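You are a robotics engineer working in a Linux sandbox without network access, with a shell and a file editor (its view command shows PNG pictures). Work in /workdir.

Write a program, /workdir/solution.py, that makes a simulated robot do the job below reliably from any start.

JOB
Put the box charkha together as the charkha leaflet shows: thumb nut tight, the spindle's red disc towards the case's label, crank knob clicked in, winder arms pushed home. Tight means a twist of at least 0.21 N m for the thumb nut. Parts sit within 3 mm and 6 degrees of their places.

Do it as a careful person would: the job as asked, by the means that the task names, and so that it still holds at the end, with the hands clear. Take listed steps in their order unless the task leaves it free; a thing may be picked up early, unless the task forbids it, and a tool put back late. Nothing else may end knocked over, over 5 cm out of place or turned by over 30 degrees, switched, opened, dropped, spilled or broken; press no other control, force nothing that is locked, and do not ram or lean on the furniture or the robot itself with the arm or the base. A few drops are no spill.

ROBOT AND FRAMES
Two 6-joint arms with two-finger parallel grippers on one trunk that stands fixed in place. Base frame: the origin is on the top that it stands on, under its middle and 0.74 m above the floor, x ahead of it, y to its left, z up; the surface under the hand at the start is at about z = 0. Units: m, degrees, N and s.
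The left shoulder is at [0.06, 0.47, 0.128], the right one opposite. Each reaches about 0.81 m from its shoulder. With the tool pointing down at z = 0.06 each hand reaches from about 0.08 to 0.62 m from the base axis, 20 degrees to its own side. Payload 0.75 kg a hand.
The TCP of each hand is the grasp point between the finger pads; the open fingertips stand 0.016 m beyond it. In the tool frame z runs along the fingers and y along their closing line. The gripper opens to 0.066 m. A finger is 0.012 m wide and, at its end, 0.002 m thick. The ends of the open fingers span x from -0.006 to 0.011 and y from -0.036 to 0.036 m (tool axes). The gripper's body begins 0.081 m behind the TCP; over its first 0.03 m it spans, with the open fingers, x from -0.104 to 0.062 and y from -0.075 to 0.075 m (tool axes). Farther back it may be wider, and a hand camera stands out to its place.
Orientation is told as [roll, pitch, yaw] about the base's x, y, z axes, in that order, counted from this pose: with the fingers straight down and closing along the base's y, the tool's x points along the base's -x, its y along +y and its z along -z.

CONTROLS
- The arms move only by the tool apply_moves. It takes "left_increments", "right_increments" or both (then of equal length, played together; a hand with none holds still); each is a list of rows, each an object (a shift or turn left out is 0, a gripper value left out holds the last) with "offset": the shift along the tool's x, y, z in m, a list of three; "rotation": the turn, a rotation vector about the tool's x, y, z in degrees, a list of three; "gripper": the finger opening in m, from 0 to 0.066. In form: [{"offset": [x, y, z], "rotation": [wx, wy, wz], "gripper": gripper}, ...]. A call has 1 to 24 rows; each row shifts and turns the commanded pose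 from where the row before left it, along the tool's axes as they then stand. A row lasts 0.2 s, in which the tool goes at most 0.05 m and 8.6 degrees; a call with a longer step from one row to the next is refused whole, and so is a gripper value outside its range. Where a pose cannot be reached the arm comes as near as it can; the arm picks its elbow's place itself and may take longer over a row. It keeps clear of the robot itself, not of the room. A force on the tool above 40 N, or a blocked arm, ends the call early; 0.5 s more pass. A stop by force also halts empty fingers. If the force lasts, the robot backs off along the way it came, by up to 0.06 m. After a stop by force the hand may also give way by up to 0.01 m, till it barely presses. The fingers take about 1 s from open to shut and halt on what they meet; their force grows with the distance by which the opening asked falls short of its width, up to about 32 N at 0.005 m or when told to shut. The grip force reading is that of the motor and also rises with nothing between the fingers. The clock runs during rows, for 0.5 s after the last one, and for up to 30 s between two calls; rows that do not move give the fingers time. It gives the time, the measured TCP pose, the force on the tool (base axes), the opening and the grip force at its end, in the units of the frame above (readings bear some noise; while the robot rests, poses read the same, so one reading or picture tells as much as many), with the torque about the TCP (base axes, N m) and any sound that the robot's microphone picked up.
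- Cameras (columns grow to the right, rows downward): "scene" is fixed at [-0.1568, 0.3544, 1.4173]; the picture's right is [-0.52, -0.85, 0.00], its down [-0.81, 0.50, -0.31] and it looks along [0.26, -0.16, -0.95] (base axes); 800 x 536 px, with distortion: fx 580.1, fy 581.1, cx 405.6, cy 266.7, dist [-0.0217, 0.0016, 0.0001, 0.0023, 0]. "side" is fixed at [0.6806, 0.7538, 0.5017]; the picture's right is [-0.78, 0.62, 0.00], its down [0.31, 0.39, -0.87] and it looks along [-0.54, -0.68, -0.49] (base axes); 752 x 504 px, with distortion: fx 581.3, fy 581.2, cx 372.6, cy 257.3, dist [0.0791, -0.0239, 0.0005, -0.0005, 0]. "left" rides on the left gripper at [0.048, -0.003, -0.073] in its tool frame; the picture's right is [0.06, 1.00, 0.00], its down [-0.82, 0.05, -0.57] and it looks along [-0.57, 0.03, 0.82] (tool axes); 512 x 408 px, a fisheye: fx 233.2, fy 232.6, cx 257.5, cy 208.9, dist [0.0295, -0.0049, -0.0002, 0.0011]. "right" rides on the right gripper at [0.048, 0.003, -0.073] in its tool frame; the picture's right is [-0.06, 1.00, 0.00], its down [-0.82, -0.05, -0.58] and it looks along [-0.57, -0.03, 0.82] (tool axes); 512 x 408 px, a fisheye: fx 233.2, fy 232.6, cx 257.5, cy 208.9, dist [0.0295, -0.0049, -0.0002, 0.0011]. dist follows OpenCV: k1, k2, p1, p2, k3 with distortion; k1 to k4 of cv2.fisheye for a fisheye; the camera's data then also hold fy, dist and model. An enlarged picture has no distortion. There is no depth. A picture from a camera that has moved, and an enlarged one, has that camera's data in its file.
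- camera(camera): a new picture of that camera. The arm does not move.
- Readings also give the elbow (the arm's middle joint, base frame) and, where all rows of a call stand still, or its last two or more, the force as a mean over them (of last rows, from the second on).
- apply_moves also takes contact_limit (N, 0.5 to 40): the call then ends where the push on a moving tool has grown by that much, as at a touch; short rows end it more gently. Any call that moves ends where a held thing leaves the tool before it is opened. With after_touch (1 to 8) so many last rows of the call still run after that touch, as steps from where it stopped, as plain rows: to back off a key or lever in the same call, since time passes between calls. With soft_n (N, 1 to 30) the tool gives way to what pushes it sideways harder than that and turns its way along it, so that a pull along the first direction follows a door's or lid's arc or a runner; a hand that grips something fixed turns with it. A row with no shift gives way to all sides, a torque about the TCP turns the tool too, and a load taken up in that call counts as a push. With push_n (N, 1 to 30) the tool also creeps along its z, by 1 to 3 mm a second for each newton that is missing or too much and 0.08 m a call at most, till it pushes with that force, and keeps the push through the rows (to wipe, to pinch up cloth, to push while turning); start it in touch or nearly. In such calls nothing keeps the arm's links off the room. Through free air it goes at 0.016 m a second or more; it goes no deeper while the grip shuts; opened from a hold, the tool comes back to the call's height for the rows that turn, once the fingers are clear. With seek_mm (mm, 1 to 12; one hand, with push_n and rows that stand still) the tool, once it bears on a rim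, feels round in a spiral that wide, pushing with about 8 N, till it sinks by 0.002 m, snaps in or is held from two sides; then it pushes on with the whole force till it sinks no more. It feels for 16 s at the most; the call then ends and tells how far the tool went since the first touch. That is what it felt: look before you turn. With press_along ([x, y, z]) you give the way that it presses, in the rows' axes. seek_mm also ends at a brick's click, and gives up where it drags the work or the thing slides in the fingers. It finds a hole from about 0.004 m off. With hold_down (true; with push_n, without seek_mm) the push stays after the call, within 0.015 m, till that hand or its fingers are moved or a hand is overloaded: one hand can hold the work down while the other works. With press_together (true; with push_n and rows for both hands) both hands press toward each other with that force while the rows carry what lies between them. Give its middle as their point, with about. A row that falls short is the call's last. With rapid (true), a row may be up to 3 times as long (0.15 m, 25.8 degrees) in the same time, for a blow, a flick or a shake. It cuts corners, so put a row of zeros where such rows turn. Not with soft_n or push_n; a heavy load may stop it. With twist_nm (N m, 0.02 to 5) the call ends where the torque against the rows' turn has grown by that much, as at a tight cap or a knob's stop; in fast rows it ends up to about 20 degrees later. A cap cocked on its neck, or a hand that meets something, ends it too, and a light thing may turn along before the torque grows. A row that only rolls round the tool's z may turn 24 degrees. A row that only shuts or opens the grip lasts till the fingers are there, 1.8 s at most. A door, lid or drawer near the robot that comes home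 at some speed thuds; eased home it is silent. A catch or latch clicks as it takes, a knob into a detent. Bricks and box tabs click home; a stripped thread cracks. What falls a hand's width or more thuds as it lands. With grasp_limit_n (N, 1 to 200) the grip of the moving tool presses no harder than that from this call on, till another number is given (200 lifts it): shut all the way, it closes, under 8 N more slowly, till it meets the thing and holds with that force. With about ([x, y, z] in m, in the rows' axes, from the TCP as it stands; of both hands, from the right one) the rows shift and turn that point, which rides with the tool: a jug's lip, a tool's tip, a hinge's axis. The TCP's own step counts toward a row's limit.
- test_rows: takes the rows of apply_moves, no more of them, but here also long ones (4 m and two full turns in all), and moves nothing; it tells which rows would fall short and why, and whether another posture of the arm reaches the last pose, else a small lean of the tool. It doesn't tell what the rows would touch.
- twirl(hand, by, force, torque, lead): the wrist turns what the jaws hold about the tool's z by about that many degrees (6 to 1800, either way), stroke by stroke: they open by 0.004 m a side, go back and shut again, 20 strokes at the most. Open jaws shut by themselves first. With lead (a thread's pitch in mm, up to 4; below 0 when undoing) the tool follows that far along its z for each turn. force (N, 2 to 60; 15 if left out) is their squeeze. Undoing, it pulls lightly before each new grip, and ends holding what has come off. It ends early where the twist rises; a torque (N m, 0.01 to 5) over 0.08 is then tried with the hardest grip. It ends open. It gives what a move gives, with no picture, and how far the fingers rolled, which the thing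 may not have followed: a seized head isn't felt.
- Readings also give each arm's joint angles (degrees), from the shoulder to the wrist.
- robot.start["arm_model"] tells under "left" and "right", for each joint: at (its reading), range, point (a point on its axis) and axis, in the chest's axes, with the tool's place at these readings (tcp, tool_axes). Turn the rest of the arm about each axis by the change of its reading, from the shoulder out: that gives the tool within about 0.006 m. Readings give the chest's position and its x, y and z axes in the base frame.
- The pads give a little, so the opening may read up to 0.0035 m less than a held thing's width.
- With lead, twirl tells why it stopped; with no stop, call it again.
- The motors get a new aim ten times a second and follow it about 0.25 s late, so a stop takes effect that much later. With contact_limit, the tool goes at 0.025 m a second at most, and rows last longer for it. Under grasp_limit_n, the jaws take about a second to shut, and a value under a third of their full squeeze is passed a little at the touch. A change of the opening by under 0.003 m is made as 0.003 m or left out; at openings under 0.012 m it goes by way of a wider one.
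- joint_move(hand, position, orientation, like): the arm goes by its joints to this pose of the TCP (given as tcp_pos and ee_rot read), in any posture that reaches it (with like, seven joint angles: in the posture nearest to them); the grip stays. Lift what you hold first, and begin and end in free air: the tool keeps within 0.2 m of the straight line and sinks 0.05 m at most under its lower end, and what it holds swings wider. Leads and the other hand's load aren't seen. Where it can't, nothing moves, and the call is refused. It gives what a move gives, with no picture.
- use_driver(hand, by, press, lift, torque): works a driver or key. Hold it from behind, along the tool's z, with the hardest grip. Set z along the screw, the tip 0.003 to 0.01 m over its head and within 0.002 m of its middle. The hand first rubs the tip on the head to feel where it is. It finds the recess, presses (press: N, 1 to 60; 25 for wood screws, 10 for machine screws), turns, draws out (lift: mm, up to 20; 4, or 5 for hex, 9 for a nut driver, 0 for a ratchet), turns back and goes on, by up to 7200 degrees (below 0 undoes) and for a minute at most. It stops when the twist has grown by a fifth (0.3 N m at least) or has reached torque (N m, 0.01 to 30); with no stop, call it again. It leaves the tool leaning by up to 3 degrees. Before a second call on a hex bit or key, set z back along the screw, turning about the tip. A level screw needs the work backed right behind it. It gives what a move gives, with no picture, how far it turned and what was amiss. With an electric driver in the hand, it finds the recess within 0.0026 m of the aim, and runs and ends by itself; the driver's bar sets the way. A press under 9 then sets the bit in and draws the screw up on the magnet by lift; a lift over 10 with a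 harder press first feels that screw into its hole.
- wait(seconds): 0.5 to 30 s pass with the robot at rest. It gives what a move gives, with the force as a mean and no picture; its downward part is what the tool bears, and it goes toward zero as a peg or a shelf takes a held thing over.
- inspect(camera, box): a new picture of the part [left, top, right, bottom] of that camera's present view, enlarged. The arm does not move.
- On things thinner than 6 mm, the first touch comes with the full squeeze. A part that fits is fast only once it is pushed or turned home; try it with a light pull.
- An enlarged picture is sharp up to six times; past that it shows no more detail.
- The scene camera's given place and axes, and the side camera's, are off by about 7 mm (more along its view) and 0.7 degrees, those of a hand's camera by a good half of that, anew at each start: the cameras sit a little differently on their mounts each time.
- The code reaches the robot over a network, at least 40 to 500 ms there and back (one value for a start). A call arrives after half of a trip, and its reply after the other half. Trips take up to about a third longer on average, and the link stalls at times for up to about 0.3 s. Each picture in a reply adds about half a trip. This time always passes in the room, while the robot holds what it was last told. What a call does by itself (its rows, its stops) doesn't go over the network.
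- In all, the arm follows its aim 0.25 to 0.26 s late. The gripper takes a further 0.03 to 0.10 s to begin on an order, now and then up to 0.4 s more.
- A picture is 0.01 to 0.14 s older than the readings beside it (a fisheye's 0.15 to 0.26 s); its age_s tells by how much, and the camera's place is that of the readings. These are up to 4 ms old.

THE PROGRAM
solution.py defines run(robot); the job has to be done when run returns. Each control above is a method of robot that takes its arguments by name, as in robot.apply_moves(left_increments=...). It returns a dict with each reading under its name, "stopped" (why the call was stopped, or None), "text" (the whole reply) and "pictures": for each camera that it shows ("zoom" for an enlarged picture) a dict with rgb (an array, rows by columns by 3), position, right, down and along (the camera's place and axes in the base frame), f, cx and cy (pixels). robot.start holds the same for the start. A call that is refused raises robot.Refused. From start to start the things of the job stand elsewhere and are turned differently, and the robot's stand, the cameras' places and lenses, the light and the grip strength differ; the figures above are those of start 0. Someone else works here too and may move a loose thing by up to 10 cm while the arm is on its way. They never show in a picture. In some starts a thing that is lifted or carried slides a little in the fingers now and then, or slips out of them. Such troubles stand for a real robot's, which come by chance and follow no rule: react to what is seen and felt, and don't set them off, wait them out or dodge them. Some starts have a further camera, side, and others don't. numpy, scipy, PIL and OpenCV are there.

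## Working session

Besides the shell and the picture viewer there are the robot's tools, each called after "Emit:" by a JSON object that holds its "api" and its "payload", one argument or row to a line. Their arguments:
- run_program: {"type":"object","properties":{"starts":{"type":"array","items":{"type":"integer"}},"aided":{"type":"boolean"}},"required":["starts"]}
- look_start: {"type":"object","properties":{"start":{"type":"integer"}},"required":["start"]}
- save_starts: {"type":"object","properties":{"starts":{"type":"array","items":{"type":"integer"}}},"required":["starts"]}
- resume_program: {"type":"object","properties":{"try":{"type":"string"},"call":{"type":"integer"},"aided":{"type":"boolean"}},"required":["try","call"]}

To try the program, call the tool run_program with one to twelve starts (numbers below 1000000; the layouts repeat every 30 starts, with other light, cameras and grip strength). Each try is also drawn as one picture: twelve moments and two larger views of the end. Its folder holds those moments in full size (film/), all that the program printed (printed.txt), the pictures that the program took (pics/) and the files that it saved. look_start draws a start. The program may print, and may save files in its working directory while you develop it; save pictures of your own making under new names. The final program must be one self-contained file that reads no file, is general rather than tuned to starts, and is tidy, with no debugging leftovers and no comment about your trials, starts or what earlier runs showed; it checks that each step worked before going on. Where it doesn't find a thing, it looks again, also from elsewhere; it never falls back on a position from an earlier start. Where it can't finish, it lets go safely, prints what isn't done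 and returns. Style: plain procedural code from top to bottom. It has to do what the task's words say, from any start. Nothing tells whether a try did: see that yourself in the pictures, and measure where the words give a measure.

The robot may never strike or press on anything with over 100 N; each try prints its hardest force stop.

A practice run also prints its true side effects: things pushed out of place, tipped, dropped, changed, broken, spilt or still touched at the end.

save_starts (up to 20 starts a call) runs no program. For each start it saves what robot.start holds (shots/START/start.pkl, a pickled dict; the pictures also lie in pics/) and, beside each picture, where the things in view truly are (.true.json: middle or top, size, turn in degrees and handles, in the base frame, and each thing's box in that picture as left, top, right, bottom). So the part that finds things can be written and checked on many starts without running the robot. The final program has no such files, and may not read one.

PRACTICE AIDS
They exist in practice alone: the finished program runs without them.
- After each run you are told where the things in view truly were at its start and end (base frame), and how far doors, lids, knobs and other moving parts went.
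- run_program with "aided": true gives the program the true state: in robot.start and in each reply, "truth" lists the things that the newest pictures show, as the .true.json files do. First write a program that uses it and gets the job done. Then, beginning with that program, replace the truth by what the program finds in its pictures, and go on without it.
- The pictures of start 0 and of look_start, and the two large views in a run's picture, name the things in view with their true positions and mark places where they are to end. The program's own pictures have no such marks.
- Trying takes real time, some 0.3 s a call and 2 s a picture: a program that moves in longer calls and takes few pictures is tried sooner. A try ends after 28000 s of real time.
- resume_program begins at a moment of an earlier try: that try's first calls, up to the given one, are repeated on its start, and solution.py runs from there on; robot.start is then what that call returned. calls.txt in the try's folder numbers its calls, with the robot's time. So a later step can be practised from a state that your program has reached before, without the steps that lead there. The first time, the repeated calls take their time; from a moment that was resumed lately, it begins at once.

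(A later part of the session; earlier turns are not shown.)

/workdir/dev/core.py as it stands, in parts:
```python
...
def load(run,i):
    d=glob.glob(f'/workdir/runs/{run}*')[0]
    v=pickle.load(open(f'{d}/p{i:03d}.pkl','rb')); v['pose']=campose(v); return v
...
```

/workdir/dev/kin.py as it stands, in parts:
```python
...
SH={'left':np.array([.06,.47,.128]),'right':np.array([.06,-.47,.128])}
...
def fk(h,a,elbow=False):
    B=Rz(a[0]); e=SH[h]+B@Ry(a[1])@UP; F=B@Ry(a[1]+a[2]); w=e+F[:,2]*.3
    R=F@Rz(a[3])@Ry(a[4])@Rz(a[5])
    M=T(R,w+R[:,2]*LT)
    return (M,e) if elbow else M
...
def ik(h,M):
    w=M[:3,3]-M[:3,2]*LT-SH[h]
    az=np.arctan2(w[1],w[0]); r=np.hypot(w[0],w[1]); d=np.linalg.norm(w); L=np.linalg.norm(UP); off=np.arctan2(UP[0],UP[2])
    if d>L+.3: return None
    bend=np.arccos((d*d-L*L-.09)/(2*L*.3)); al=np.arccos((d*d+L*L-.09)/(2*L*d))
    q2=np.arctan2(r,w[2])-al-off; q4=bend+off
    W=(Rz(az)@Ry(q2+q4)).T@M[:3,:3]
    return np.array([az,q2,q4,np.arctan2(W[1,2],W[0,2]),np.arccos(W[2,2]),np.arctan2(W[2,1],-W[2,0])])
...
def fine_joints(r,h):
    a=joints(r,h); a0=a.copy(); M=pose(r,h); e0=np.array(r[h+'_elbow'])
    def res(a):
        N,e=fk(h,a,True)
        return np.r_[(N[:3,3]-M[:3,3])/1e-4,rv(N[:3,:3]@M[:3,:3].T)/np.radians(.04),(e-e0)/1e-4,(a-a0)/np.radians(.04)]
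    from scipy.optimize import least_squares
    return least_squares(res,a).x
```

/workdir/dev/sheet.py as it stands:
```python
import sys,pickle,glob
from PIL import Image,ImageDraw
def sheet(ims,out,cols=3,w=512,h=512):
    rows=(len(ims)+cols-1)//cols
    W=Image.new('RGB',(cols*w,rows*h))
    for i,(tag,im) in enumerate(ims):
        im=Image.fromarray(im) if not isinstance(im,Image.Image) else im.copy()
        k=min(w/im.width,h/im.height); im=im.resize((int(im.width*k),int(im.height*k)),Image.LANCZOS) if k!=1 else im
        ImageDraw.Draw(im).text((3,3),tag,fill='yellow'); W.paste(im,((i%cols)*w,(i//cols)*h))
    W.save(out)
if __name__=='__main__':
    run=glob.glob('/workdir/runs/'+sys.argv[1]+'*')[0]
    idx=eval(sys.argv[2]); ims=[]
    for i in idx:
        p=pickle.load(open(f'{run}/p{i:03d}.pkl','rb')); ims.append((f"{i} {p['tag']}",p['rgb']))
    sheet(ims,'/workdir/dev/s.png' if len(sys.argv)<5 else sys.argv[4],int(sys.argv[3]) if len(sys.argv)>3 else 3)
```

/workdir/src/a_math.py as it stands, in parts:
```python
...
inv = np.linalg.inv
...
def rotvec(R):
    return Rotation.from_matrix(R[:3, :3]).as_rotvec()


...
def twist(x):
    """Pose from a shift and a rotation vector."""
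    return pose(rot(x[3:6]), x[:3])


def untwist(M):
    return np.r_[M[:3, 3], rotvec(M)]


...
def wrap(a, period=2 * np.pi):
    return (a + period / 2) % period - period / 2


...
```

View /workdir/dev/m0.png

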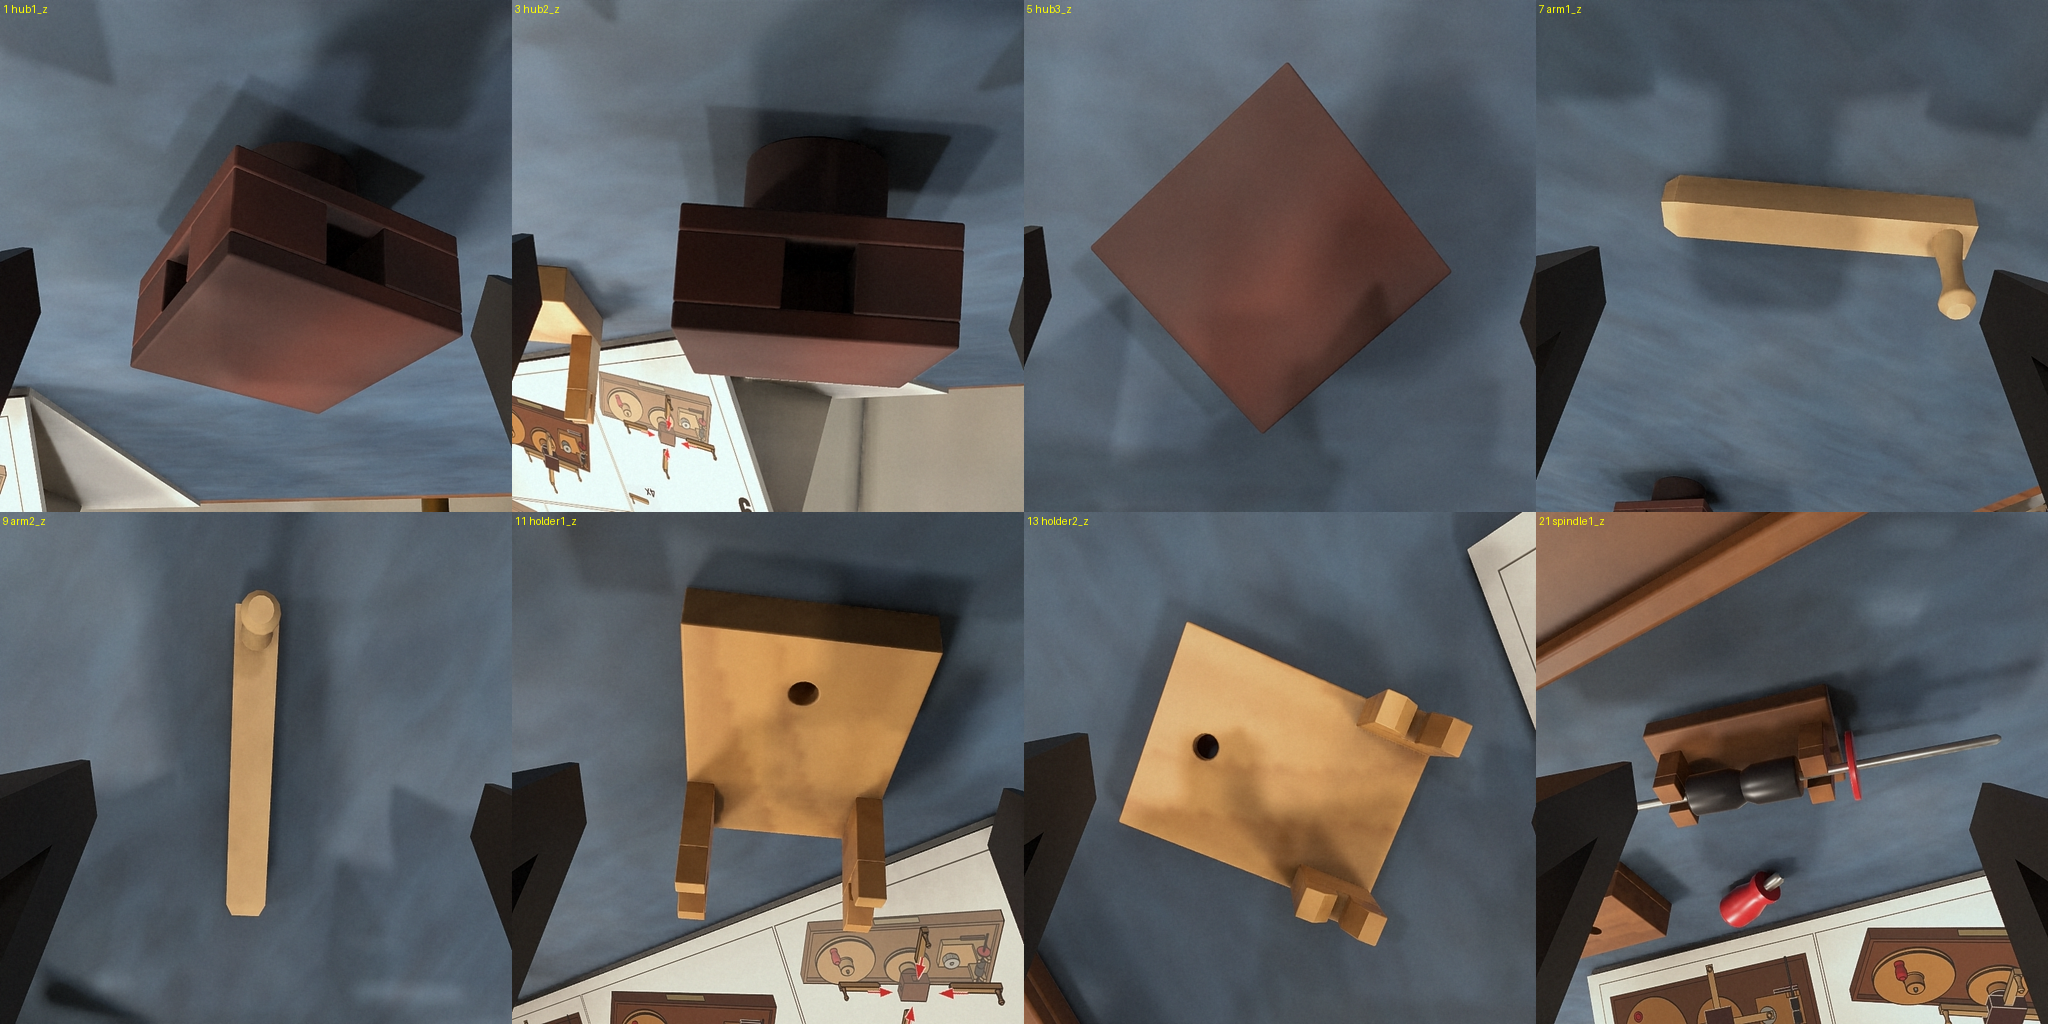

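View /workdir/dev/m1.png

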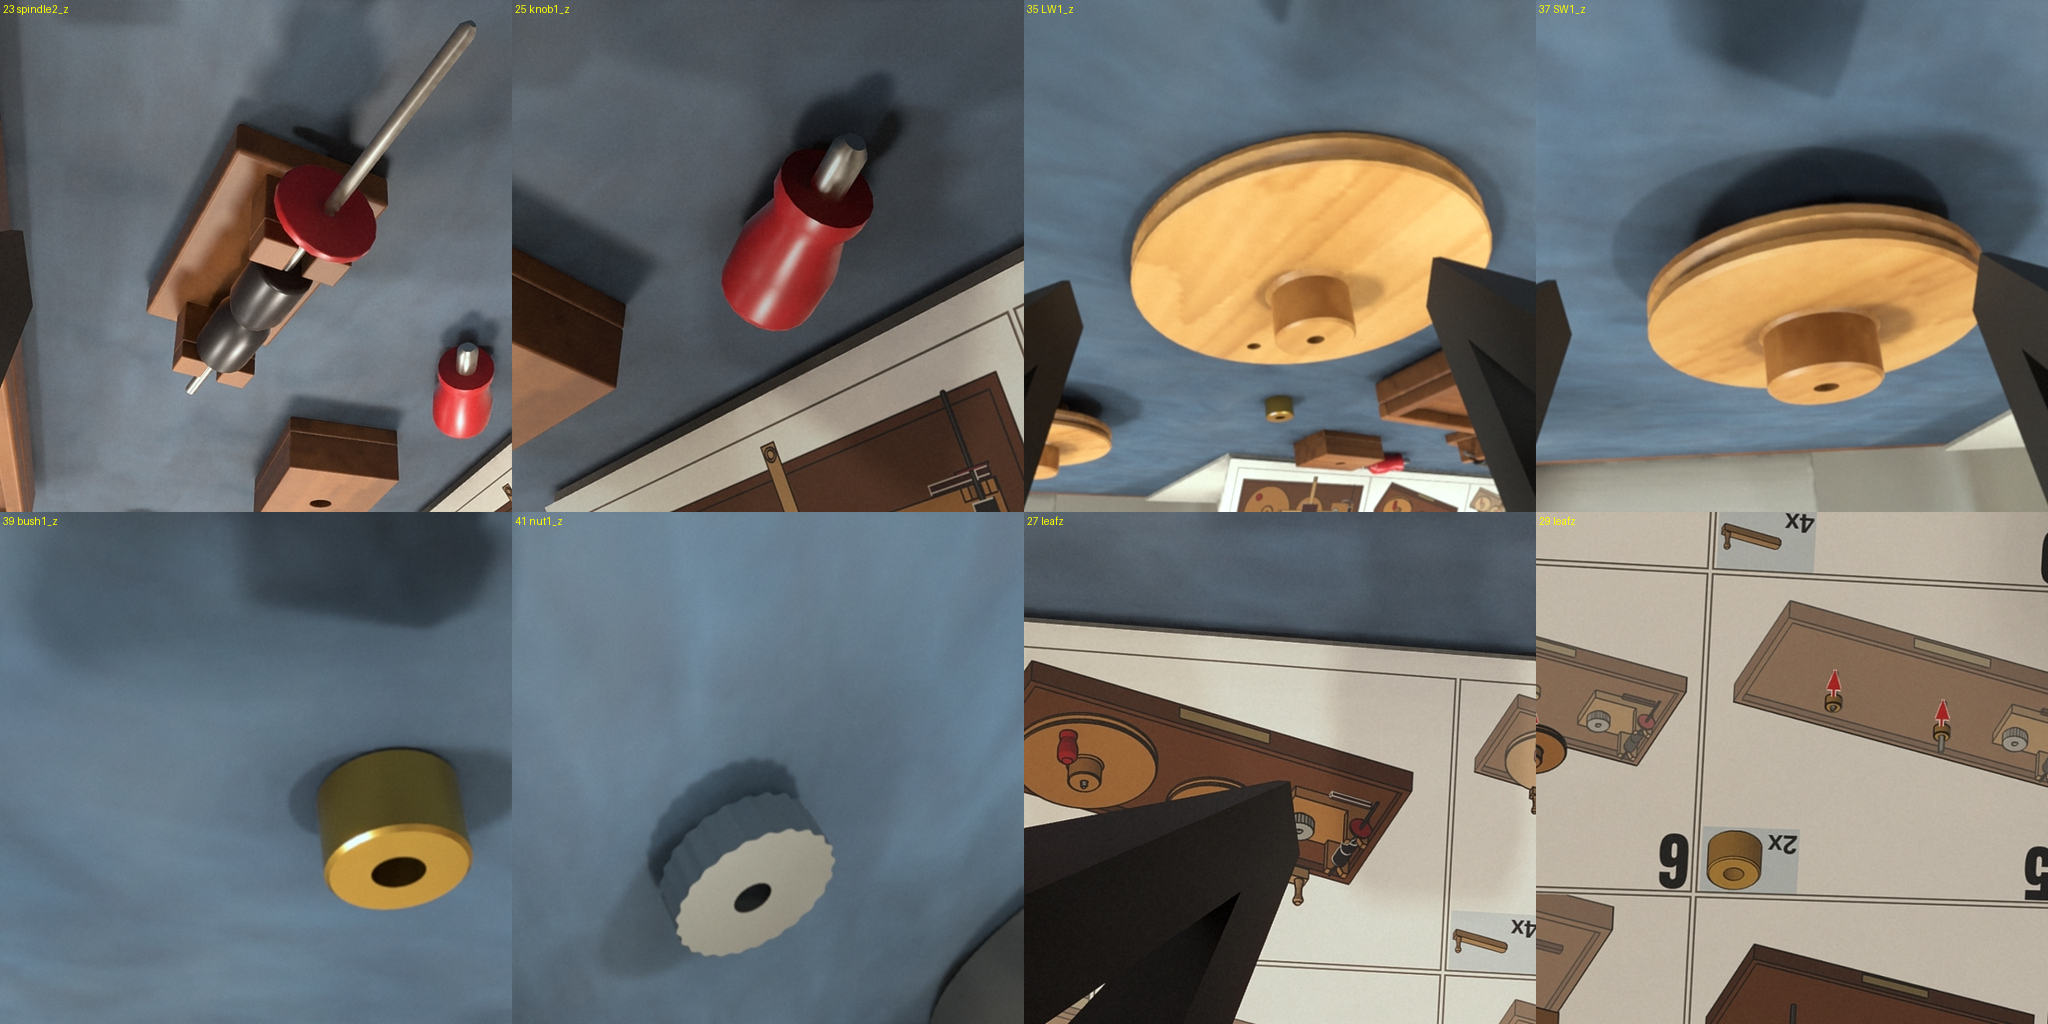

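```bash
cd /workdir/dev; cat > em.py <<'E'
from core import *
np.set_printoptions(precision=2,suppress=True,linewidth=170)
D=pickle.load(open('casefits2.pkl','rb'))
for s in (0,2):
  for h in ('left','right'):
    print(s,h)
    for d in D:
        if d['s']!=s or d['h']!=h: continue
        a=kin.fine_joints(d['read'],h)
        C=d['W']@inv(d['M'])@d['pose']; Tt=C@inv(d['mt'])
        b=kin.ik(h,Tt); Tr=kin.fk(h,a)
        print(np.degrees(a).round(0),np.degrees(wrap(b-a)),(Tt[:3,3]-Tr[:3,3])*1e3,np.degrees(rotvec(Tt[:3,:3]@Tr[:3,:3].T)))
E
python3 em.py
```

```text
0 left
[-67.   2. 111.   9.  60. -42.] [-0.67  0.71 -0.58  1.54  0.19 -2.93] [ 1.39 -2.6  -0.96] [ 0.32 -1.03  1.64]
[-57.  17.  77.  -2.  95.  31.] [-0.77  0.03  0.25  1.75 -0.26 -2.69] [ 0.36  0.31 -1.61] [ 1.21 -1.76  1.78]
[-46.  21.  79. -23.  85. -98.] [-0.59  0.84 -0.81  1.34  0.56 -2.15] [ 0.21 -0.67 -4.11] [ 1.99 -0.12  0.96]
[-60.   5.  89.  -3.  95. -62.] [-0.11 -0.29  0.83  1.18 -0.72 -1.96] [ 2.41  2.65 -2.6 ] [ 0.64 -1.34  1.77]
[-60.  18.  76. -12.  88. -15.] [-0.38  0.48 -0.47  1.19  0.38 -2.02] [ 1.25  0.07 -2.05] [ 1.29 -0.71  1.44]
[-67.  18.  77.   1.  82.  70.] [-0.09  0.79 -0.96  0.98  0.56 -1.88] [ 3.38 -1.2  -1.19] [ 0.66 -0.66  1.72]
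[-59.  -6. 119.  -1.  62. -43.] [-1.15  0.67 -0.09  2.06 -0.42 -3.45] [ 0.75 -1.63 -3.18] [ 0.94 -1.31  1.47]
[-73.   6.  94.  10.  89. -70.] [-0.05 -0.08 -0.15  0.9  -0.03 -1.88] [2.9  0.03 1.8 ] [-0.26 -1.26  1.64]
[-43.   3. 105. -21.  68. 101.] [-0.36  1.47 -1.02  1.08  0.75 -1.82] [ 1.8  -1.01 -5.72] [1.78 0.72 0.77]
[-46.   3.  89.  -5.  98.  92.] [-0.59  0.25  0.36  1.56 -0.4  -2.39] [ 1.55  1.09 -3.81] [ 1.66 -1.15  1.73]
[-59.   7. 102.  -4.  75. -81.] [-0.76  0.34 -0.07  1.53 -0.27 -2.61] [ 0.84 -0.71 -2.17] [ 0.96 -1.37  1.35]
[-52. -12. 124.  -9.  57.  53.] [-0.44  0.75 -0.33  1.29 -0.01 -2.11] [ 1.88 -0.25 -2.85] [ 1.03 -0.21  1.13]
[-77.   6. 101.  17.  72. -85.] [-0.38  0.41 -0.48  1.16  0.06 -2.41] [ 1.76 -2.63  0.85] [-0.46 -1.2   1.59]
[-60.  26.  72.  -5.  95. -62.] [-0.39  0.44 -0.44  1.24  0.28 -2.16] [ 1.51 -0.01 -1.53] [ 1.24 -1.27  1.52]
[-60.  23.  64.  12. 111.  97.] [-0.34  0.39 -0.37  1.38  0.23 -2.36] [ 2.17 -0.04 -0.04] [ 0.83 -1.95  1.97]
[-51.  39.  58. -17. 101. 135.] [-0.51  0.12 -0.1   1.44 -0.21 -2.16] [ 0.62  0.02 -2.22] [ 1.64 -1.38  1.32]
[-67.  16.  92.  10.  86.  42.] [-0.48  0.4  -0.36  1.44 -0.03 -2.52] [ 2.52 -1.54 -0.24] [ 0.33 -1.99  1.48]
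[-58.  22.  74.   7.  98. 100.] [-0.57  0.69 -0.74  1.5   0.34 -2.46] [ 2.06 -1.63 -0.79] [ 1.02 -1.79  1.71]
[-63.  25.  74. -16.  81.  88.] [-0.43  0.54 -0.69  1.37  0.49 -2.06] [ 1.06 -0.18 -2.23] [ 1.39 -0.79  1.21]
[-56.   0. 101.  10.  81.  19.] [-0.17  0.37 -0.07  1.22 -0.21 -2.02] [ 3.45  0.45 -1.18] [ 0.51 -1.21  1.53]
[-58.   4. 104.  11.  78.  55.] [-0.27  1.04 -1.01  1.21  0.52 -2.06] [ 4.1  -1.91 -0.66] [ 0.84 -1.08  1.48]
[-61.  20.  75.  -1.  88.  88.] [-0.54  0.32 -0.13  1.49 -0.08 -2.36] [ 1.3  -0.43 -1.92] [ 0.87 -1.34  1.69]
0 right
[66. 27. 71. -0. 78. 58.] [-2.3  -0.27  0.72  3.43  2.6  -0.88] [  2.34 -14.11  -1.63] [-1.33  4.34 -1.81]
[ 77.  -5. 100. -16.  80. -68.] [-2.53 -0.06  0.7   3.19  2.65 -0.63] [  1.11 -15.19  -6.64] [-2.47  3.83 -2.87]
[66. 37. 48.  6. 81. -1.] [-2.49 -0.56  1.34  4.25  2.7  -1.06] [  3.65 -15.54  -2.31] [-1.28  5.02 -0.76]
[ 74.   0.  94. -10.  84.  -3.] [-2.91 -0.74  1.59  3.54  1.77 -1.16] [  1.54 -16.12  -5.56] [-1.61  4.16 -2.3 ]
[ 75.  17.  81. -12.  84.  90.] [-2.39 -0.41  0.97  3.08  2.39 -0.59] [  3.1  -15.92  -3.03] [-2.06  3.74 -2.72]
[62. 25. 54. 13. 97. 90.] [-2.71 -0.33  1.04  3.65  2.9  -1.36] [  3.96 -15.39   0.03] [-1.07  4.54 -0.02]
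[65. 13. 79.  3. 83. 68.] [-2.83  0.24 -0.19  3.9   3.59 -1.31] [  2.53 -12.98  -0.11] [-1.43  5.   -1.37]
[ 70.  27.  70.  -8. 107. -30.] [-2.52 -0.05  0.36  3.12  2.99 -0.83] [  2.16 -13.61   2.26] [-1.87  4.42 -2.45]
[ 48.  -2. 113.  17.  61. -45.] [-3.3   1.12 -0.77  4.39  4.14 -2.29] [ 0.51 -7.49  0.19] [ 0.4   5.58 -1.42]
[56. 37. 53. 18. 97. 73.] [-2.14 -0.07  0.31  3.05  3.23 -0.84] [  2.13 -13.14   4.44] [-0.63  4.33 -0.27]
[ 77.  27.  75. -17.  79.  99.] [-2.3  -0.51  1.15  3.11  2.17 -0.3 ] [  5.01 -17.12  -3.95] [-1.99  3.54 -3.25]
[ 66.  29.  66.   4.  87. -74.] [-2.09  0.04  0.07  3.09  3.5  -0.68] [  1.25 -13.45   1.27] [-1.85  4.36 -1.37]
[ 64.  38.  47.   1.  97. -74.] [-2.33 -0.09  0.46  3.52  3.2  -0.64] [  2.45 -14.95  -0.01] [-1.53  4.76 -1.25]
[ 60.  19.  71.  10.  83. 115.] [-2.37  0.23  0.04  3.37  3.38 -0.99] [  1.62 -12.57  -0.79] [-1.19  4.56 -0.75]
[69. 33. 46.  8. 95. 41.] [-2.39 -1.42  2.72  3.65  1.94 -1.16] [  3.09 -16.89  -0.08] [-1.45  4.34 -0.25]
[68. 12. 87.  7. 59. 14.] [-2.76 -0.07  0.58  4.75  2.94 -1.97] [  3.69 -12.88  -4.39] [-1.27  4.99 -1.26]
[ 59.  43.  32.  14.  99. -27.] [-2.35 -0.52  1.56  3.88  2.72 -0.96] [  2.37 -15.55  -0.44] [-0.98  4.77  0.26]
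[59. 16. 76. 14. 89. 81.] [-2.63  0.04  0.37  3.42  3.15 -1.36] [  1.89 -12.53   1.56] [-0.72  4.6  -0.59]
[61. 19. 76.  5. 95. 51.] [-3.4   0.54 -0.69  4.19  3.87 -1.76] [  4.46 -12.6    3.72] [-0.67  5.72 -1.62]
[ 51.   2. 104.  17.  63. -37.] [-3.3   0.84 -0.44  4.72  4.02 -2.49] [ 0.8  -9.23 -0.44] [ 0.3   5.65 -0.98]
[ 61.  23.  75.   3.  85. 112.] [-2.37  0.15 -0.08  3.32  3.24 -0.86] [  1.14 -12.32   1.01] [-1.06  4.55 -1.65]
[ 63.  43.  33.  18. 102. 107.] [-2.11 -1.19  2.47  2.99  2.23 -1.27] [  3.5  -16.21   1.7 ] [-1.32  3.82  0.5 ]
2 left
[-64.  -0. 106.   8.  75. -99.] [ 0.13 -0.84  1.98 -3.22 -2.77 -4.5 ] [-9.58 -3.8  -6.07] [-3.24  1.89  5.24]
[ -63.   -5.  112.    9.   67. -120.] [ 0.25 -1.05  2.3  -3.15 -3.12 -4.36] [-8.74 -2.71 -6.22] [-3.76  2.22  5.09]
[-54.  23.  82. -23.  80. -72.] [ 0.87 -0.98  2.29 -3.84 -3.17 -3.14] [-1.29 -5.13  0.88] [-2.12  2.42  6.04]
[-77.  23.  81.  18.  70. -73.] [ 0.38 -0.72  2.3  -3.07 -2.92 -4.34] [-7.51 -0.29 -8.22] [-3.17  3.09  4.51]
[-65.  28.  59.  -3. 104.   5.] [ 0.73 -1.28  2.94 -3.79 -3.28 -3.39] [-6.23 -3.77 -4.13] [-2.54  2.36  4.2 ]
[-69.  -8. 125.   6.  42.  -5.] [ 0.8  -0.59  1.07 -4.18 -1.71 -3.54] [-4.82 -1.06 -1.13] [-3.19  4.23  5.87]
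[-56.  21.  82. -20.  84. -99.] [ 0.76 -0.86  2.11 -3.75 -3.07 -3.27] [-2.8  -5.94 -0.04] [-2.08  2.33  5.78]
[-50.  -5. 115. -14.  66. 106.] [ 0.73 -0.63  1.51 -3.5  -2.38 -3.53] [-2.76 -5.01 -0.86] [-2.6   2.22  5.98]
[-58.  22.  69.   5. 103.  91.] [ 0.86 -0.5   1.77 -3.75 -2.4  -3.22] [-4.63 -4.46 -6.88] [-2.75  1.82  3.93]
[-56.  16.  87.  -8.  73.  79.] [ 0.49 -1.23  2.48 -3.07 -3.26 -3.8 ] [-4.59 -3.29 -1.34] [-2.89  1.81  5.51]
[-61.  39.  42.  -6. 103.  58.] [ 0.83 -1.93  4.42 -3.65 -4.07 -3.04] [-4.16 -3.23 -3.62] [-2.7   2.53  3.92]
[-56.  12. 101.  -7.  73.  87.] [ 0.72 -0.57  1.78 -3.57 -2.79 -3.54] [-4.63 -4.63 -3.52] [-2.41  1.71  6.06]
[-46.  15.  95. -25.  82. -80.] [ 1.08 -0.69  1.91 -4.11 -2.83 -2.92] [-0.26 -6.28  0.21] [-2.07  2.1   6.29]
[-59.  15. 100.  -1.  75. -11.] [ 0.74 -0.91  2.25 -3.64 -3.21 -3.63] [-6.38 -3.27 -4.67] [-2.87  1.37  6.02]
[-46. -14. 116. -11.  70.  55.] [ 0.89 -1.07  1.74 -3.71 -2.37 -3.35] [-3.99 -4.83 -0.22] [-3.49  2.24  5.46]
[-77.  11.  95.  14.  88. -97.] [ 0.33 -0.9   2.33 -3.65 -3.   -4.25] [-10.72  -0.42  -9.27] [-2.98  2.12  4.8 ]
[-62.  12.  90.  -3.  87.  26.] [ 0.63 -0.74  1.98 -3.74 -2.8  -3.74] [-7.18 -4.8  -4.46] [-2.55  2.12  5.38]
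[-45.  17.  79. -22. 100. -75.] [ 0.71 -1.93  3.5  -3.54 -3.97 -2.84] [-5.   -5.05 -0.58] [-2.54  1.23  5.21]
[-36.   6. 110. -28.  78. 103.] [ 1.36 -0.66  1.87 -4.04 -2.6  -2.54] [ 1.68 -4.94 -0.11] [-2.07  1.68  6.49]
[-61.  11.  83.  11.  96.  86.] [ 0.12 -0.9   2.29 -3.27 -2.84 -4.3 ] [-9.1  -4.85 -8.04] [-3.08  1.27  4.11]
[-49.  31.  68. -24. 107. -76.] [ 0.98 -1.23  2.83 -3.83 -3.42 -2.77] [-2.72 -5.69 -0.74] [-1.85  1.64  5.32]
[-55.   0.  90. -11.  95. -47.] [ 1.04 -1.21  2.58 -4.   -3.25 -2.91] [-5.5  -5.12 -3.38] [-3.12  2.37  4.68]
2 right
[ 75.  30.  63.  -6.  79. -23.] [-0.56 -1.05  1.23  0.13  1.68 -1.39] [  1.84 -11.8    1.69] [-1.96  0.44  0.62]
[ 63.  -2. 101.   1.  71.  63.] [-0.16  0.2  -0.54  0.08  1.87 -0.96] [-1.1  -3.83  0.75] [-1.38  0.62  0.81]
[59. 10. 95.  5. 71. 20.] [-0.45 -0.16 -0.43  0.19  2.48 -1.14] [-1.34 -6.8   2.88] [-1.45  1.06  0.87]
[ 59.  42.  35.  14.  96. -87.] [-1.01  0.05 -0.62 -0.31  2.47 -1.61] [  6.17 -11.1    1.65] [-1.54  0.25  1.06]
[ 60.  -1. 102.   3.  72.  48.] [-0.39  0.71 -1.66  0.45  3.12 -1.1 ] [-0.67 -2.85  3.58] [-1.64  1.37  0.79]
[ 77.  38.  54. -10.  77.  -6.] [-0.24 -0.97  1.49  0.01  1.31 -1.15] [  0.11 -10.19  -0.01] [-1.99  0.26  0.66]
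[ 70.  36.  53.  -3. 101. -72.] [-0.53  0.24 -1.09 -0.77  2.72 -1.63] [ 4.53 -7.88  4.88] [-2.01  0.24  0.86]
[52. 14. 86. 16. 86. 58.] [-0.45  0.96 -2.01  0.19  2.82 -0.8 ] [ 1.73 -1.7   4.13] [-0.88  1.21  1.06]
[50.  4. 94. 19. 82. 59.] [-0.99  1.25 -2.31  0.58  3.41 -1.02] [ 3.14 -2.78  4.56] [-0.9   1.74  1.04]
[ 77.  16.  86. -13.  78.  98.] [-0.26  0.76 -1.78  0.47  2.55 -1.36] [ 0.48 -1.2   3.11] [-1.63  0.76  0.44]
[73. 24. 74. -2. 77. 62.] [-0.25  0.04 -0.54  0.29  2.07 -1.06] [-0.31 -5.11  2.03] [-1.47  0.66  0.7 ]
[ 59.  11.  92.  -4.  85. -84.] [-0.34 -0.39 -0.4  -1.16  2.31 -0.99] [ 2.18 -8.61  5.9 ] [-1.88 -0.06  0.73]
[ 48.  16.  85.  13.  87. -30.] [-0.87  0.02 -0.68 -0.07  2.68 -1.35] [ 0.93 -8.45  4.37] [-1.08  1.29  1.02]
[ 59.  12.  90.   3.  85. -24.] [-0.52 -0.15 -0.46 -0.19  2.54 -1.23] [ 0.08 -7.85  4.41] [-1.58  0.99  0.85]
[ 44.  11.  81.  17. 101.  59.] [-0.65  1.66 -2.77  0.61  3.06 -0.83] [ 3.61 -0.57  4.6 ] [-0.5   1.7   0.99]
[ 65.  28.  58.  -2. 109. -14.] [-0.36  0.43 -1.29 -0.11  2.73 -1.19] [ 0.66 -5.68  4.8 ] [-1.64  1.    0.68]
[ 45.  37.  44.  18. 123.  16.] [-0.31  3.   -5.83  0.74  4.97  0.24] [ 3.13 -1.98  5.67] [-1.13  1.62  1.16]
[ 56.  13.  90.   3.  93. -19.] [-0.47  0.07 -0.84 -0.22  2.62 -1.22] [ 0.45 -6.12  5.6 ] [-1.39  1.13  0.87]
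[  57.   30.   65.    9.   86. -109.] [-0.84  0.5  -1.69 -0.86  2.87 -1.33] [ 6.83 -8.08  4.25] [-1.61  0.15  0.98]
[ 47.  31.  56.  32. 100.  74.] [-0.42  1.38 -3.24  0.09  2.97 -0.02] [ 3.65 -2.43  5.03] [-0.48  0.46  1.17]
[ 73.  27.  70. -11.  91.  93.] [-0.21  1.17 -2.09  0.13  2.52 -1.14] [ 1.05 -0.61  1.66] [-1.63  0.74  0.4 ]
[ 44.  33.  70.  13. 108.  -3.] [ 0.14  0.16 -1.9  -0.65  2.93  0.05] [ 0.31 -2.24 10.01] [-1.15  0.45  0.88]
```

```bash
cd /workdir/dev; cat > em2.py <<'E'
from core import *
np.set_printoptions(precision=2,suppress=True,linewidth=190)
D=pickle.load(open('casefits2.pkl','rb'))
def grav(h,a):
    # crude gravity torques on shoulder, elbow, wrist pitch, forearm roll
    M,e=kin.fk(h,a,True); w=M[:3,3]-M[:3,2]*kin.LT; u=np.array([np.cos(a[0]),np.sin(a[0]),0]); s=kin.SH[h]
    ms=[(.8,(s+e)/2),(.6,(e+w)/2),(.9,w+M[:3,2]*.08)]
    t2=sum(m*(p-s)@u for m,p in ms); t3=sum(m*(p-e)@u for m,p in ms[1:]); t5=.9*(M[:3,2]*.08)@u
    return np.array([0,t2,t3,0,t5,0])*9.81
for name,use in (('off','o'),('off+grav','og'),('off+mount','om'),('off+base','ob'),('off+grav+mount','ogm'),('off+g+m+b','ogmb'),('off+scale','os'),('o+g+m+len','ogml')):
  print(name)
  for s in (0,2,3,5):
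   for h in ('left','right'):
    L=[d for d in D if d['s']==s and d['h']==h]
    for d in L:
        if 'a' not in d: d['a']=kin.fine_joints(d['read'],h); d['g']=grav(h,d['a']); d['Li']=np.linalg.cholesky(inv(d['cov']+np.diag([.0002]*3+[.001]*3)**2)).T
    def errs(x):
        o,g,m,b,sc=x[:6],x[6:12],x[12:18],x[18:24],x[24:30]
        out=[]
        for d in L:
            Tt=twist(b)@kin.fk(h,d['a']+o+g*d['g']+sc*(d['a']-L[0]['a']))@twist(m)
            Kmeas=inv(d['pose'])@d['M']
            Kp=inv(Tt@d['mt'])@d['W']
            out.append((d['Li']@untwist(inv(Kmeas)@Kp),(d['W']@inv(Kmeas)@inv(d['mt']))[:3,3]-Tt[:3,3],rotvec(inv(Kmeas)@Kp)))
        return out
    pr=np.r_[[.05]*6,[.01 if 'g' in use else 1e-7]*6,[.003 if 'm' in use else 1e-7]*3,[.01 if 'm' in use else 1e-7]*3,[.005 if 'b' in use else 1e-7]*3,[.01 if 'b' in use else 1e-7]*3,[.02 if 's' in use else 1e-7]*6]
    r=least_squares(lambda y:np.r_[np.concatenate([e[0] for e in errs(y*pr)]),y],np.zeros(30),loss='soft_l1'); x=r.x*pr
    E=errs(x)
    print(s,h[0],'chi %.2f'%np.sqrt(np.mean([e[0]**2 for e in E])),'pos',np.sqrt(np.mean([e[1]**2 for e in E],0))*1e3,'rot',np.degrees(np.sqrt(np.mean([e[2]**2 for e in E],0))),'off',np.degrees(x[:6]),
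      *(['g',np.degrees(x[[7,8,10]])] if 'g' in use else []),*(['m',x[12:15]*1e3,np.degrees(x[15:18])] if 'm' in use else []),*(['b',x[18:21]*1e3,np.degrees(x[21:24])] if 'b' in use else []),*(['s',x[24:30]*100] if 's' in use else []))
E
timeout 550 python3 em2.py
```

```text
off
0 l chi 2.41 pos [0.88 1.1  1.4 ] rot [0.3  0.27 0.17] off [-0.57  0.59 -0.57  1.47  0.3  -2.42]
0 r chi 4.46 pos [1.89 1.78 1.41] rot [0.45 0.54 0.13] off [-2.28  0.43 -0.51  3.33  3.8  -0.69]
2 l chi 3.12 pos [1.72 1.12 1.  ] rot [0.5  0.24 0.12] off [ 0.95 -0.59  1.75 -3.93 -2.62 -3.26]
2 r chi 8.50 pos [2.53 3.36 1.74] rot [0.52 0.43 0.22] off [-0.6   0.38 -0.99  0.2   2.26 -1.32]
3 l chi 2.81 pos [1.19 1.82 1.32] rot [0.55 0.43 0.13] off [ 1.77  0.01  0.26 -4.08  0.85  1.73]
3 r chi 2.15 pos [0.96 1.09 0.61] rot [0.31 0.28 0.12] off [-0.11  0.35  0.26  0.48 -0.31 -1.43]
5 l chi 2.23 pos [1.2  0.78 0.57] rot [0.37 0.21 0.1 ] off [ 1.37 -0.1   0.9  -2.84 -0.3  -0.47]
5 r chi 4.52 pos [3.02 1.57 1.53] rot [0.94 0.29 0.3 ] off [ 2.73 -0.5   1.49 -3.63 -4.75  0.89]
off+grav
0 l chi 2.11 pos [0.89 1.11 0.99] rot [0.31 0.28 0.18] off [-0.58  1.23 -2.12  1.5   0.24 -2.45] g [-0.11  0.46 -0.4 ]
0 r chi 4.43 pos [1.89 1.79 1.43] rot [0.44 0.54 0.13] off [-2.29  0.43 -0.14  3.34  3.81 -0.69] g [ 0.   -0.11  0.19]
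2 l chi 2.57 pos [1.53 1.07 0.75] rot [0.44 0.26 0.16] off [ 0.93 -1.33  0.84 -3.9  -2.79 -3.22] g [ 0.1   0.34 -0.27]
2 r chi 8.33 pos [2.75 3.31 1.92] rot [0.5  0.51 0.18] off [-0.56 -0.48  0.05  0.17  2.12 -1.28] g [ 0.07 -0.13  1.87]
3 l chi 2.80 pos [1.2  1.84 1.34] rot [0.54 0.44 0.12] off [ 1.76  0.03 -0.09 -4.07  0.88  1.72] g [-0.    0.09  0.06]
3 r chi 2.11 pos [0.96 1.1  0.6 ] rot [0.32 0.27 0.12] off [-0.11  0.47  0.49  0.48 -0.36 -1.44] g [-0.02 -0.06 -0.27]
5 l chi 2.13 pos [1.17 0.7  0.63] rot [0.37 0.2  0.1 ] off [ 1.38 -0.21  0.06 -2.83 -0.37 -0.46] g [ 0.01  0.27 -0.14]
5 r chi 4.20 pos [2.96 1.51 1.3 ] rot [0.95 0.34 0.28] off [ 2.75 -0.76  4.05 -3.64 -4.69  0.92] g [ 0.05 -0.75  0.03]
off+mount
0 l chi 2.02 pos [0.84 0.84 1.25] rot [0.32 0.22 0.14] off [-0.6   0.44 -0.7   1.5   0.47 -2.37] m [0.62 0.17 1.9 ] [ 0.04 -0.01 -0.07]
0 r chi 3.61 pos [2.1  1.18 1.16] rot [0.48 0.31 0.13] off [-2.25  0.33 -0.72  3.26  4.1  -0.6 ] m [ 0.29 -0.97  2.34] [-0.49 -0.22 -0.02]
2 l chi 2.85 pos [1.72 1.08 1.05] rot [0.49 0.21 0.13] off [ 0.93 -0.53  1.67 -3.89 -2.55 -3.19] m [0.64 0.16 0.07] [ 0.17 -0.07 -0.09]
2 r chi 1.87 pos [0.92 1.09 1.21] rot [0.42 0.2  0.13] off [-0.64  0.54  0.05 -0.09  1.06 -1.3 ] m [ 3.37  2.69 -7.45] [-0.1   0.32 -0.05]
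3 l chi 2.48 pos [1.11 1.18 1.57] rot [0.53 0.3  0.09] off [ 1.74  0.02  0.08 -3.99  0.97  1.65] m [1.17 0.63 0.9 ] [ 0.26 -0.14  0.06]
3 r chi 1.61 pos [1.03 0.78 0.67] rot [0.29 0.18 0.11] off [-0.12  0.27  0.11  0.44 -0.21 -1.38] m [0.58 0.2  1.52] [-0.09  0.03 -0.05]
5 l chi 1.73 pos [1.23 0.75 0.56] rot [0.32 0.12 0.08] off [ 1.31 -0.07  0.73 -2.71 -0.17 -0.53] m [0.46 0.48 0.73] [ 0.3  -0.03 -0.02]
5 r chi 4.21 pos [3.07 1.64 1.53] rot [0.95 0.28 0.17] off [ 2.72 -0.55  0.92 -3.6  -4.1   0.84] m [0.38 1.3  3.71] [ 0.02 -0.06  0.03]
off+base
0 l chi 1.57 pos [0.87 0.71 0.72] rot [0.29 0.2  0.12] off [-0.66 -0.64 -0.57  1.8   0.91 -2.55] b [-0.6  -1.53 -6.54] [0.23 0.66 0.01]
0 r chi 2.12 pos [0.9  0.46 0.91] rot [0.34 0.22 0.1 ] off [-1.43  1.16 -0.77  3.26  3.99  0.58] b [ 6.1  -3.12  4.36] [ 1.22 -0.14  0.4 ]
2 l chi 1.53 pos [0.81 0.59 0.66] rot [0.33 0.19 0.09] off [ 0.97  0.39  0.36 -4.04 -2.08 -3.05] b [-1.73  3.25 -1.91] [-0.07 -0.46  0.28]
2 r chi 7.91 pos [2.53 3.24 1.24] rot [0.51 0.28 0.09] off [-0.47 -0.1   0.27  0.61  0.94 -1.19] b [ 1.89 -3.79  0.98] [-0.88 -0.25  0.13]
3 l chi 1.75 pos [1.04 0.72 1.49] rot [0.54 0.22 0.09] off [ 1.38 -0.18 -0.07 -4.02  0.94  1.29] b [ 0.94  2.98 -1.2 ] [-0.13  0.38 -0.02]
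3 r chi 1.62 pos [0.94 0.59 0.59] rot [0.3  0.19 0.12] off [-0.22 -0.49 -0.13  0.56  0.11 -1.65] b [-0.95 -0.91 -9.12] [-0.62  0.05 -0.12]
5 l chi 1.83 pos [1.01 0.51 0.52] rot [0.35 0.2  0.09] off [ 1.17  0.18  0.49 -2.91  0.09 -0.76] b [ 1.46  1.63 -1.57] [-0.28 -0.38 -0.09]
5 r chi 2.53 pos [3.1  0.71 1.38] rot [1.01 0.17 0.1 ] off [ 1.84 -0.23 -0.59 -3.92 -3.74 -0.59] b [-11.44   2.31  -7.83] [-0.28  0.36 -0.57]
off+grav+mount
0 l chi 1.70 pos [0.89 0.84 0.95] rot [0.34 0.23 0.14] off [-0.63  1.   -1.73  1.54  0.48 -2.41] g [-0.09  0.3  -0.05] m [0.72 0.21 2.03] [ 0.06 -0.09 -0.07]
0 r chi 3.43 pos [2.13 1.11 1.08] rot [0.49 0.29 0.13] off [-2.28  0.34 -0.24  3.28  4.23 -0.61] g [-0.01 -0.17  0.84] m [ 0.31 -0.96  3.46] [-0.48 -0.25 -0.02]
2 l chi 2.22 pos [1.46 1.03 0.82] rot [0.44 0.25 0.17] off [ 0.9  -1.29  0.5  -3.86 -2.77 -3.16] g [ 0.11  0.42 -0.49] m [ 0.64  0.03 -0.23] [ 0.18 -0.07 -0.09]
2 r chi 1.60 pos [1.   1.05 1.05] rot [0.42 0.24 0.13] off [-0.64  1.01 -0.39 -0.09  1.29 -1.3 ] g [-0.06  0.05  0.36] m [ 3.6   2.56 -6.96] [-0.16  0.26 -0.05]
3 l chi 2.42 pos [1.09 1.28 1.49] rot [0.5  0.29 0.08] off [ 1.78  0.07 -0.14 -4.    1.16  1.64] g [-0.01  0.01  0.62] m [1.1  0.6  1.79] [ 0.26 -0.11  0.06]
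3 r chi 1.56 pos [1.04 0.77 0.66] rot [0.28 0.19 0.11] off [-0.12  0.39 -0.39  0.44 -0.05 -1.38] g [-0.01  0.09  0.27] m [0.64 0.27 1.95] [-0.08  0.02 -0.05]
5 l chi 1.63 pos [1.2  0.65 0.58] rot [0.32 0.11 0.08] off [ 1.32 -0.25  0.16 -2.71 -0.14 -0.52] g [0.02 0.17 0.21] m [0.44 0.44 1.27] [ 0.28 -0.02 -0.02]
5 r chi 3.98 pos [3.02 1.57 1.27] rot [0.94 0.27 0.18] off [ 2.75 -1.21  3.52 -3.62 -4.18  0.87] g [ 0.07 -0.7   0.86] m [0.08 1.3  4.02] [0.03 0.04 0.03]
off+g+m+b
0 l chi 1.23 pos [0.71 0.71 0.72] rot [0.29 0.2  0.12] off [-0.67 -0.19 -1.06  1.8   0.9  -2.48] g [-0.02  0.11 -0.22] m [ 0.48  0.19 -0.33] [-0.    0.03 -0.08] b [-0.66 -1.62 -5.09] [0.03 0.55 0.02]
0 r chi 1.25 pos [0.96 0.47 0.84] rot [0.32 0.14 0.09] off [-1.38  0.55 -0.58  3.37  4.04  0.61] g [-0.   -0.03  0.19] m [0.13 0.04 0.28] [-0.28 -0.15  0.02] b [ 7.01 -4.53 -0.26] [ 0.57 -0.06  0.42]
2 l chi 1.15 pos [0.8  0.64 0.7 ] rot [0.31 0.13 0.08] off [ 0.99  0.82  0.27 -4.03 -2.08 -2.96] g [-0.02  0.01  0.04] m [ 0.48 -0.02 -0.04] [ 0.13 -0.   -0.08] b [-1.65  2.92 -0.37] [-0.25 -0.62  0.26]
2 r chi 1.18 pos [0.98 0.65 0.97] rot [0.41 0.16 0.07] off [-0.46  0.16  0.96  0.11  1.24 -0.9 ] g [-0.01 -0.17  0.1 ] m [ 3.78  3.03 -8.38] [-0.1   0.26 -0.03] b [ 3.14 -0.45 -3.37] [-0.02 -0.14  0.29]
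3 l chi 1.28 pos [1.09 0.57 1.5 ] rot [0.52 0.14 0.09] off [ 1.36 -0.27  0.42 -4.03  0.88  1.16] g [ 0.01 -0.1   0.17] m [ 0.4   0.18 -0.37] [0.23 0.02 0.04] b [ 1.73  3.08 -1.89] [-0.17  0.19 -0.09]
3 r chi 1.23 pos [0.86 0.54 0.62] rot [0.25 0.14 0.11] off [-0.18  0.47 -0.89  0.55  0.04 -1.46] g [-0.02  0.18 -0.15] m [ 0.21  0.15 -0.35] [-0.13  0.12 -0.05] b [-0.   -0.69 -4.05] [ 0.03 -0.22 -0.02]
5 l chi 1.15 pos [1.   0.51 0.54] rot [0.32 0.1  0.07] off [ 1.08  0.29  0.26 -2.87  0.05 -0.79] g [-0.02  0.03  0.12] m [0.34 0.07 0.63] [ 0.25  0.01 -0.03] b [ 1.45  2.65 -1.63] [-0.07 -0.27 -0.08]
5 r chi 2.38 pos [3.08 0.68 1.4 ] rot [0.99 0.16 0.1 ] off [ 1.8  -0.09 -0.7  -3.96 -3.71 -0.59] g [ 0.02  0.03 -0.1 ] m [ 0.18  0.03 -0.69] [-0.11  0.04 -0.02] b [-11.46   3.09  -6.47] [-0.03  0.28 -0.55]
off+scale
0 l chi 2.01 pos [0.93 1.02 0.96] rot [0.34 0.28 0.18] off [-0.61  0.63 -0.42  1.59  0.04 -2.53] s [-0.36 -0.88  0.09  0.25  0.57  0.01]
0 r chi 4.09 pos [1.95 1.46 1.11] rot [0.52 0.41 0.16] off [-2.26  0.09  0.01  3.24  3.35 -0.68] s [-0.76 -0.73 -0.66  0.59  0.37 -0.  ]
2 l chi 2.34 pos [1.46 0.86 0.63] rot [0.51 0.26 0.16] off [ 0.93 -0.74  1.79 -3.98 -2.65 -3.22] s [ 0.39  0.41 -0.54 -0.19 -0.17  0.02]
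2 r chi 7.96 pos [2.03 3.88 1.56] rot [0.53 0.4  0.15] off [-0.36  0.07 -0.51  0.11  2.32 -1.38] s [ 1.99  0.41 -0.09  0.56 -0.7   0.03]
3 l chi 2.56 pos [1.09 1.69 1.27] rot [0.55 0.45 0.19] off [ 1.77  0.04  0.24 -4.04  0.86  1.81] s [ 0.85 -0.4  -0.58  0.66 -0.47  0.02]
3 r chi 1.94 pos [0.95 0.89 0.59] rot [0.31 0.26 0.15] off [-0.12  0.16  0.64  0.51 -0.63 -1.48] s [ 0.16 -0.45 -0.41 -0.15  0.31  0.04]
5 l chi 2.06 pos [1.08 0.7  0.57] rot [0.36 0.21 0.14] off [ 1.35 -0.18  1.04 -2.82 -0.36 -0.44] s [ 0.44 -0.43 -0.43  0.77 -0.26  0.04]
5 r chi 3.82 pos [2.91 1.68 1.45] rot [0.93 0.42 0.21] off [ 2.68 -0.62  1.67 -3.65 -5.19  1.02] s [-1.38  0.48  0.19 -1.4   1.18  0.15]
o+g+m+len
0 l chi 1.70 pos [0.89 0.84 0.95] rot [0.34 0.23 0.14] off [-0.63  1.   -1.73  1.54  0.48 -2.41] g [-0.09  0.3  -0.05] m [0.72 0.21 2.03] [ 0.06 -0.09 -0.07]
0 r chi 3.43 pos [2.13 1.11 1.08] rot [0.49 0.29 0.13] off [-2.28  0.34 -0.24  3.28  4.23 -0.61] g [-0.01 -0.17  0.84] m [ 0.31 -0.96  3.46] [-0.48 -0.25 -0.02]
2 l chi 2.22 pos [1.46 1.03 0.82] rot [0.44 0.25 0.17] off [ 0.9  -1.29  0.5  -3.86 -2.77 -3.16] g [ 0.11  0.42 -0.49] m [ 0.64  0.03 -0.23] [ 0.18 -0.07 -0.09]
2 r chi 1.60 pos [1.   1.05 1.05] rot [0.42 0.24 0.13] off [-0.64  1.01 -0.39 -0.09  1.29 -1.3 ] g [-0.06  0.05  0.36] m [ 3.6   2.56 -6.96] [-0.16  0.26 -0.05]
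3 l chi 2.42 pos [1.09 1.28 1.49] rot [0.5  0.29 0.08] off [ 1.78  0.07 -0.14 -4.    1.16  1.64] g [-0.01  0.01  0.62] m [1.1  0.6  1.79] [ 0.26 -0.11  0.06]
3 r chi 1.56 pos [1.04 0.77 0.66] rot [0.28 0.19 0.11] off [-0.12  0.39 -0.39  0.44 -0.05 -1.38] g [-0.01  0.09  0.27] m [0.64 0.27 1.95] [-0.08  0.02 -0.05]
5 l chi 1.63 pos [1.2  0.65 0.58] rot [0.32 0.11 0.08] off [ 1.32 -0.25  0.16 -2.71 -0.14 -0.52] g [0.02 0.17 0.21] m [0.44 0.44 1.27] [ 0.28 -0.02 -0.02]
5 r chi 3.98 pos [3.02 1.57 1.27] rot [0.94 0.27 0.18] off [ 2.75 -1.21  3.52 -3.62 -4.18  0.87] g [ 0.07 -0.7   0.86] m [0.08 1.3  4.02] [0.03 0.04 0.03]
```

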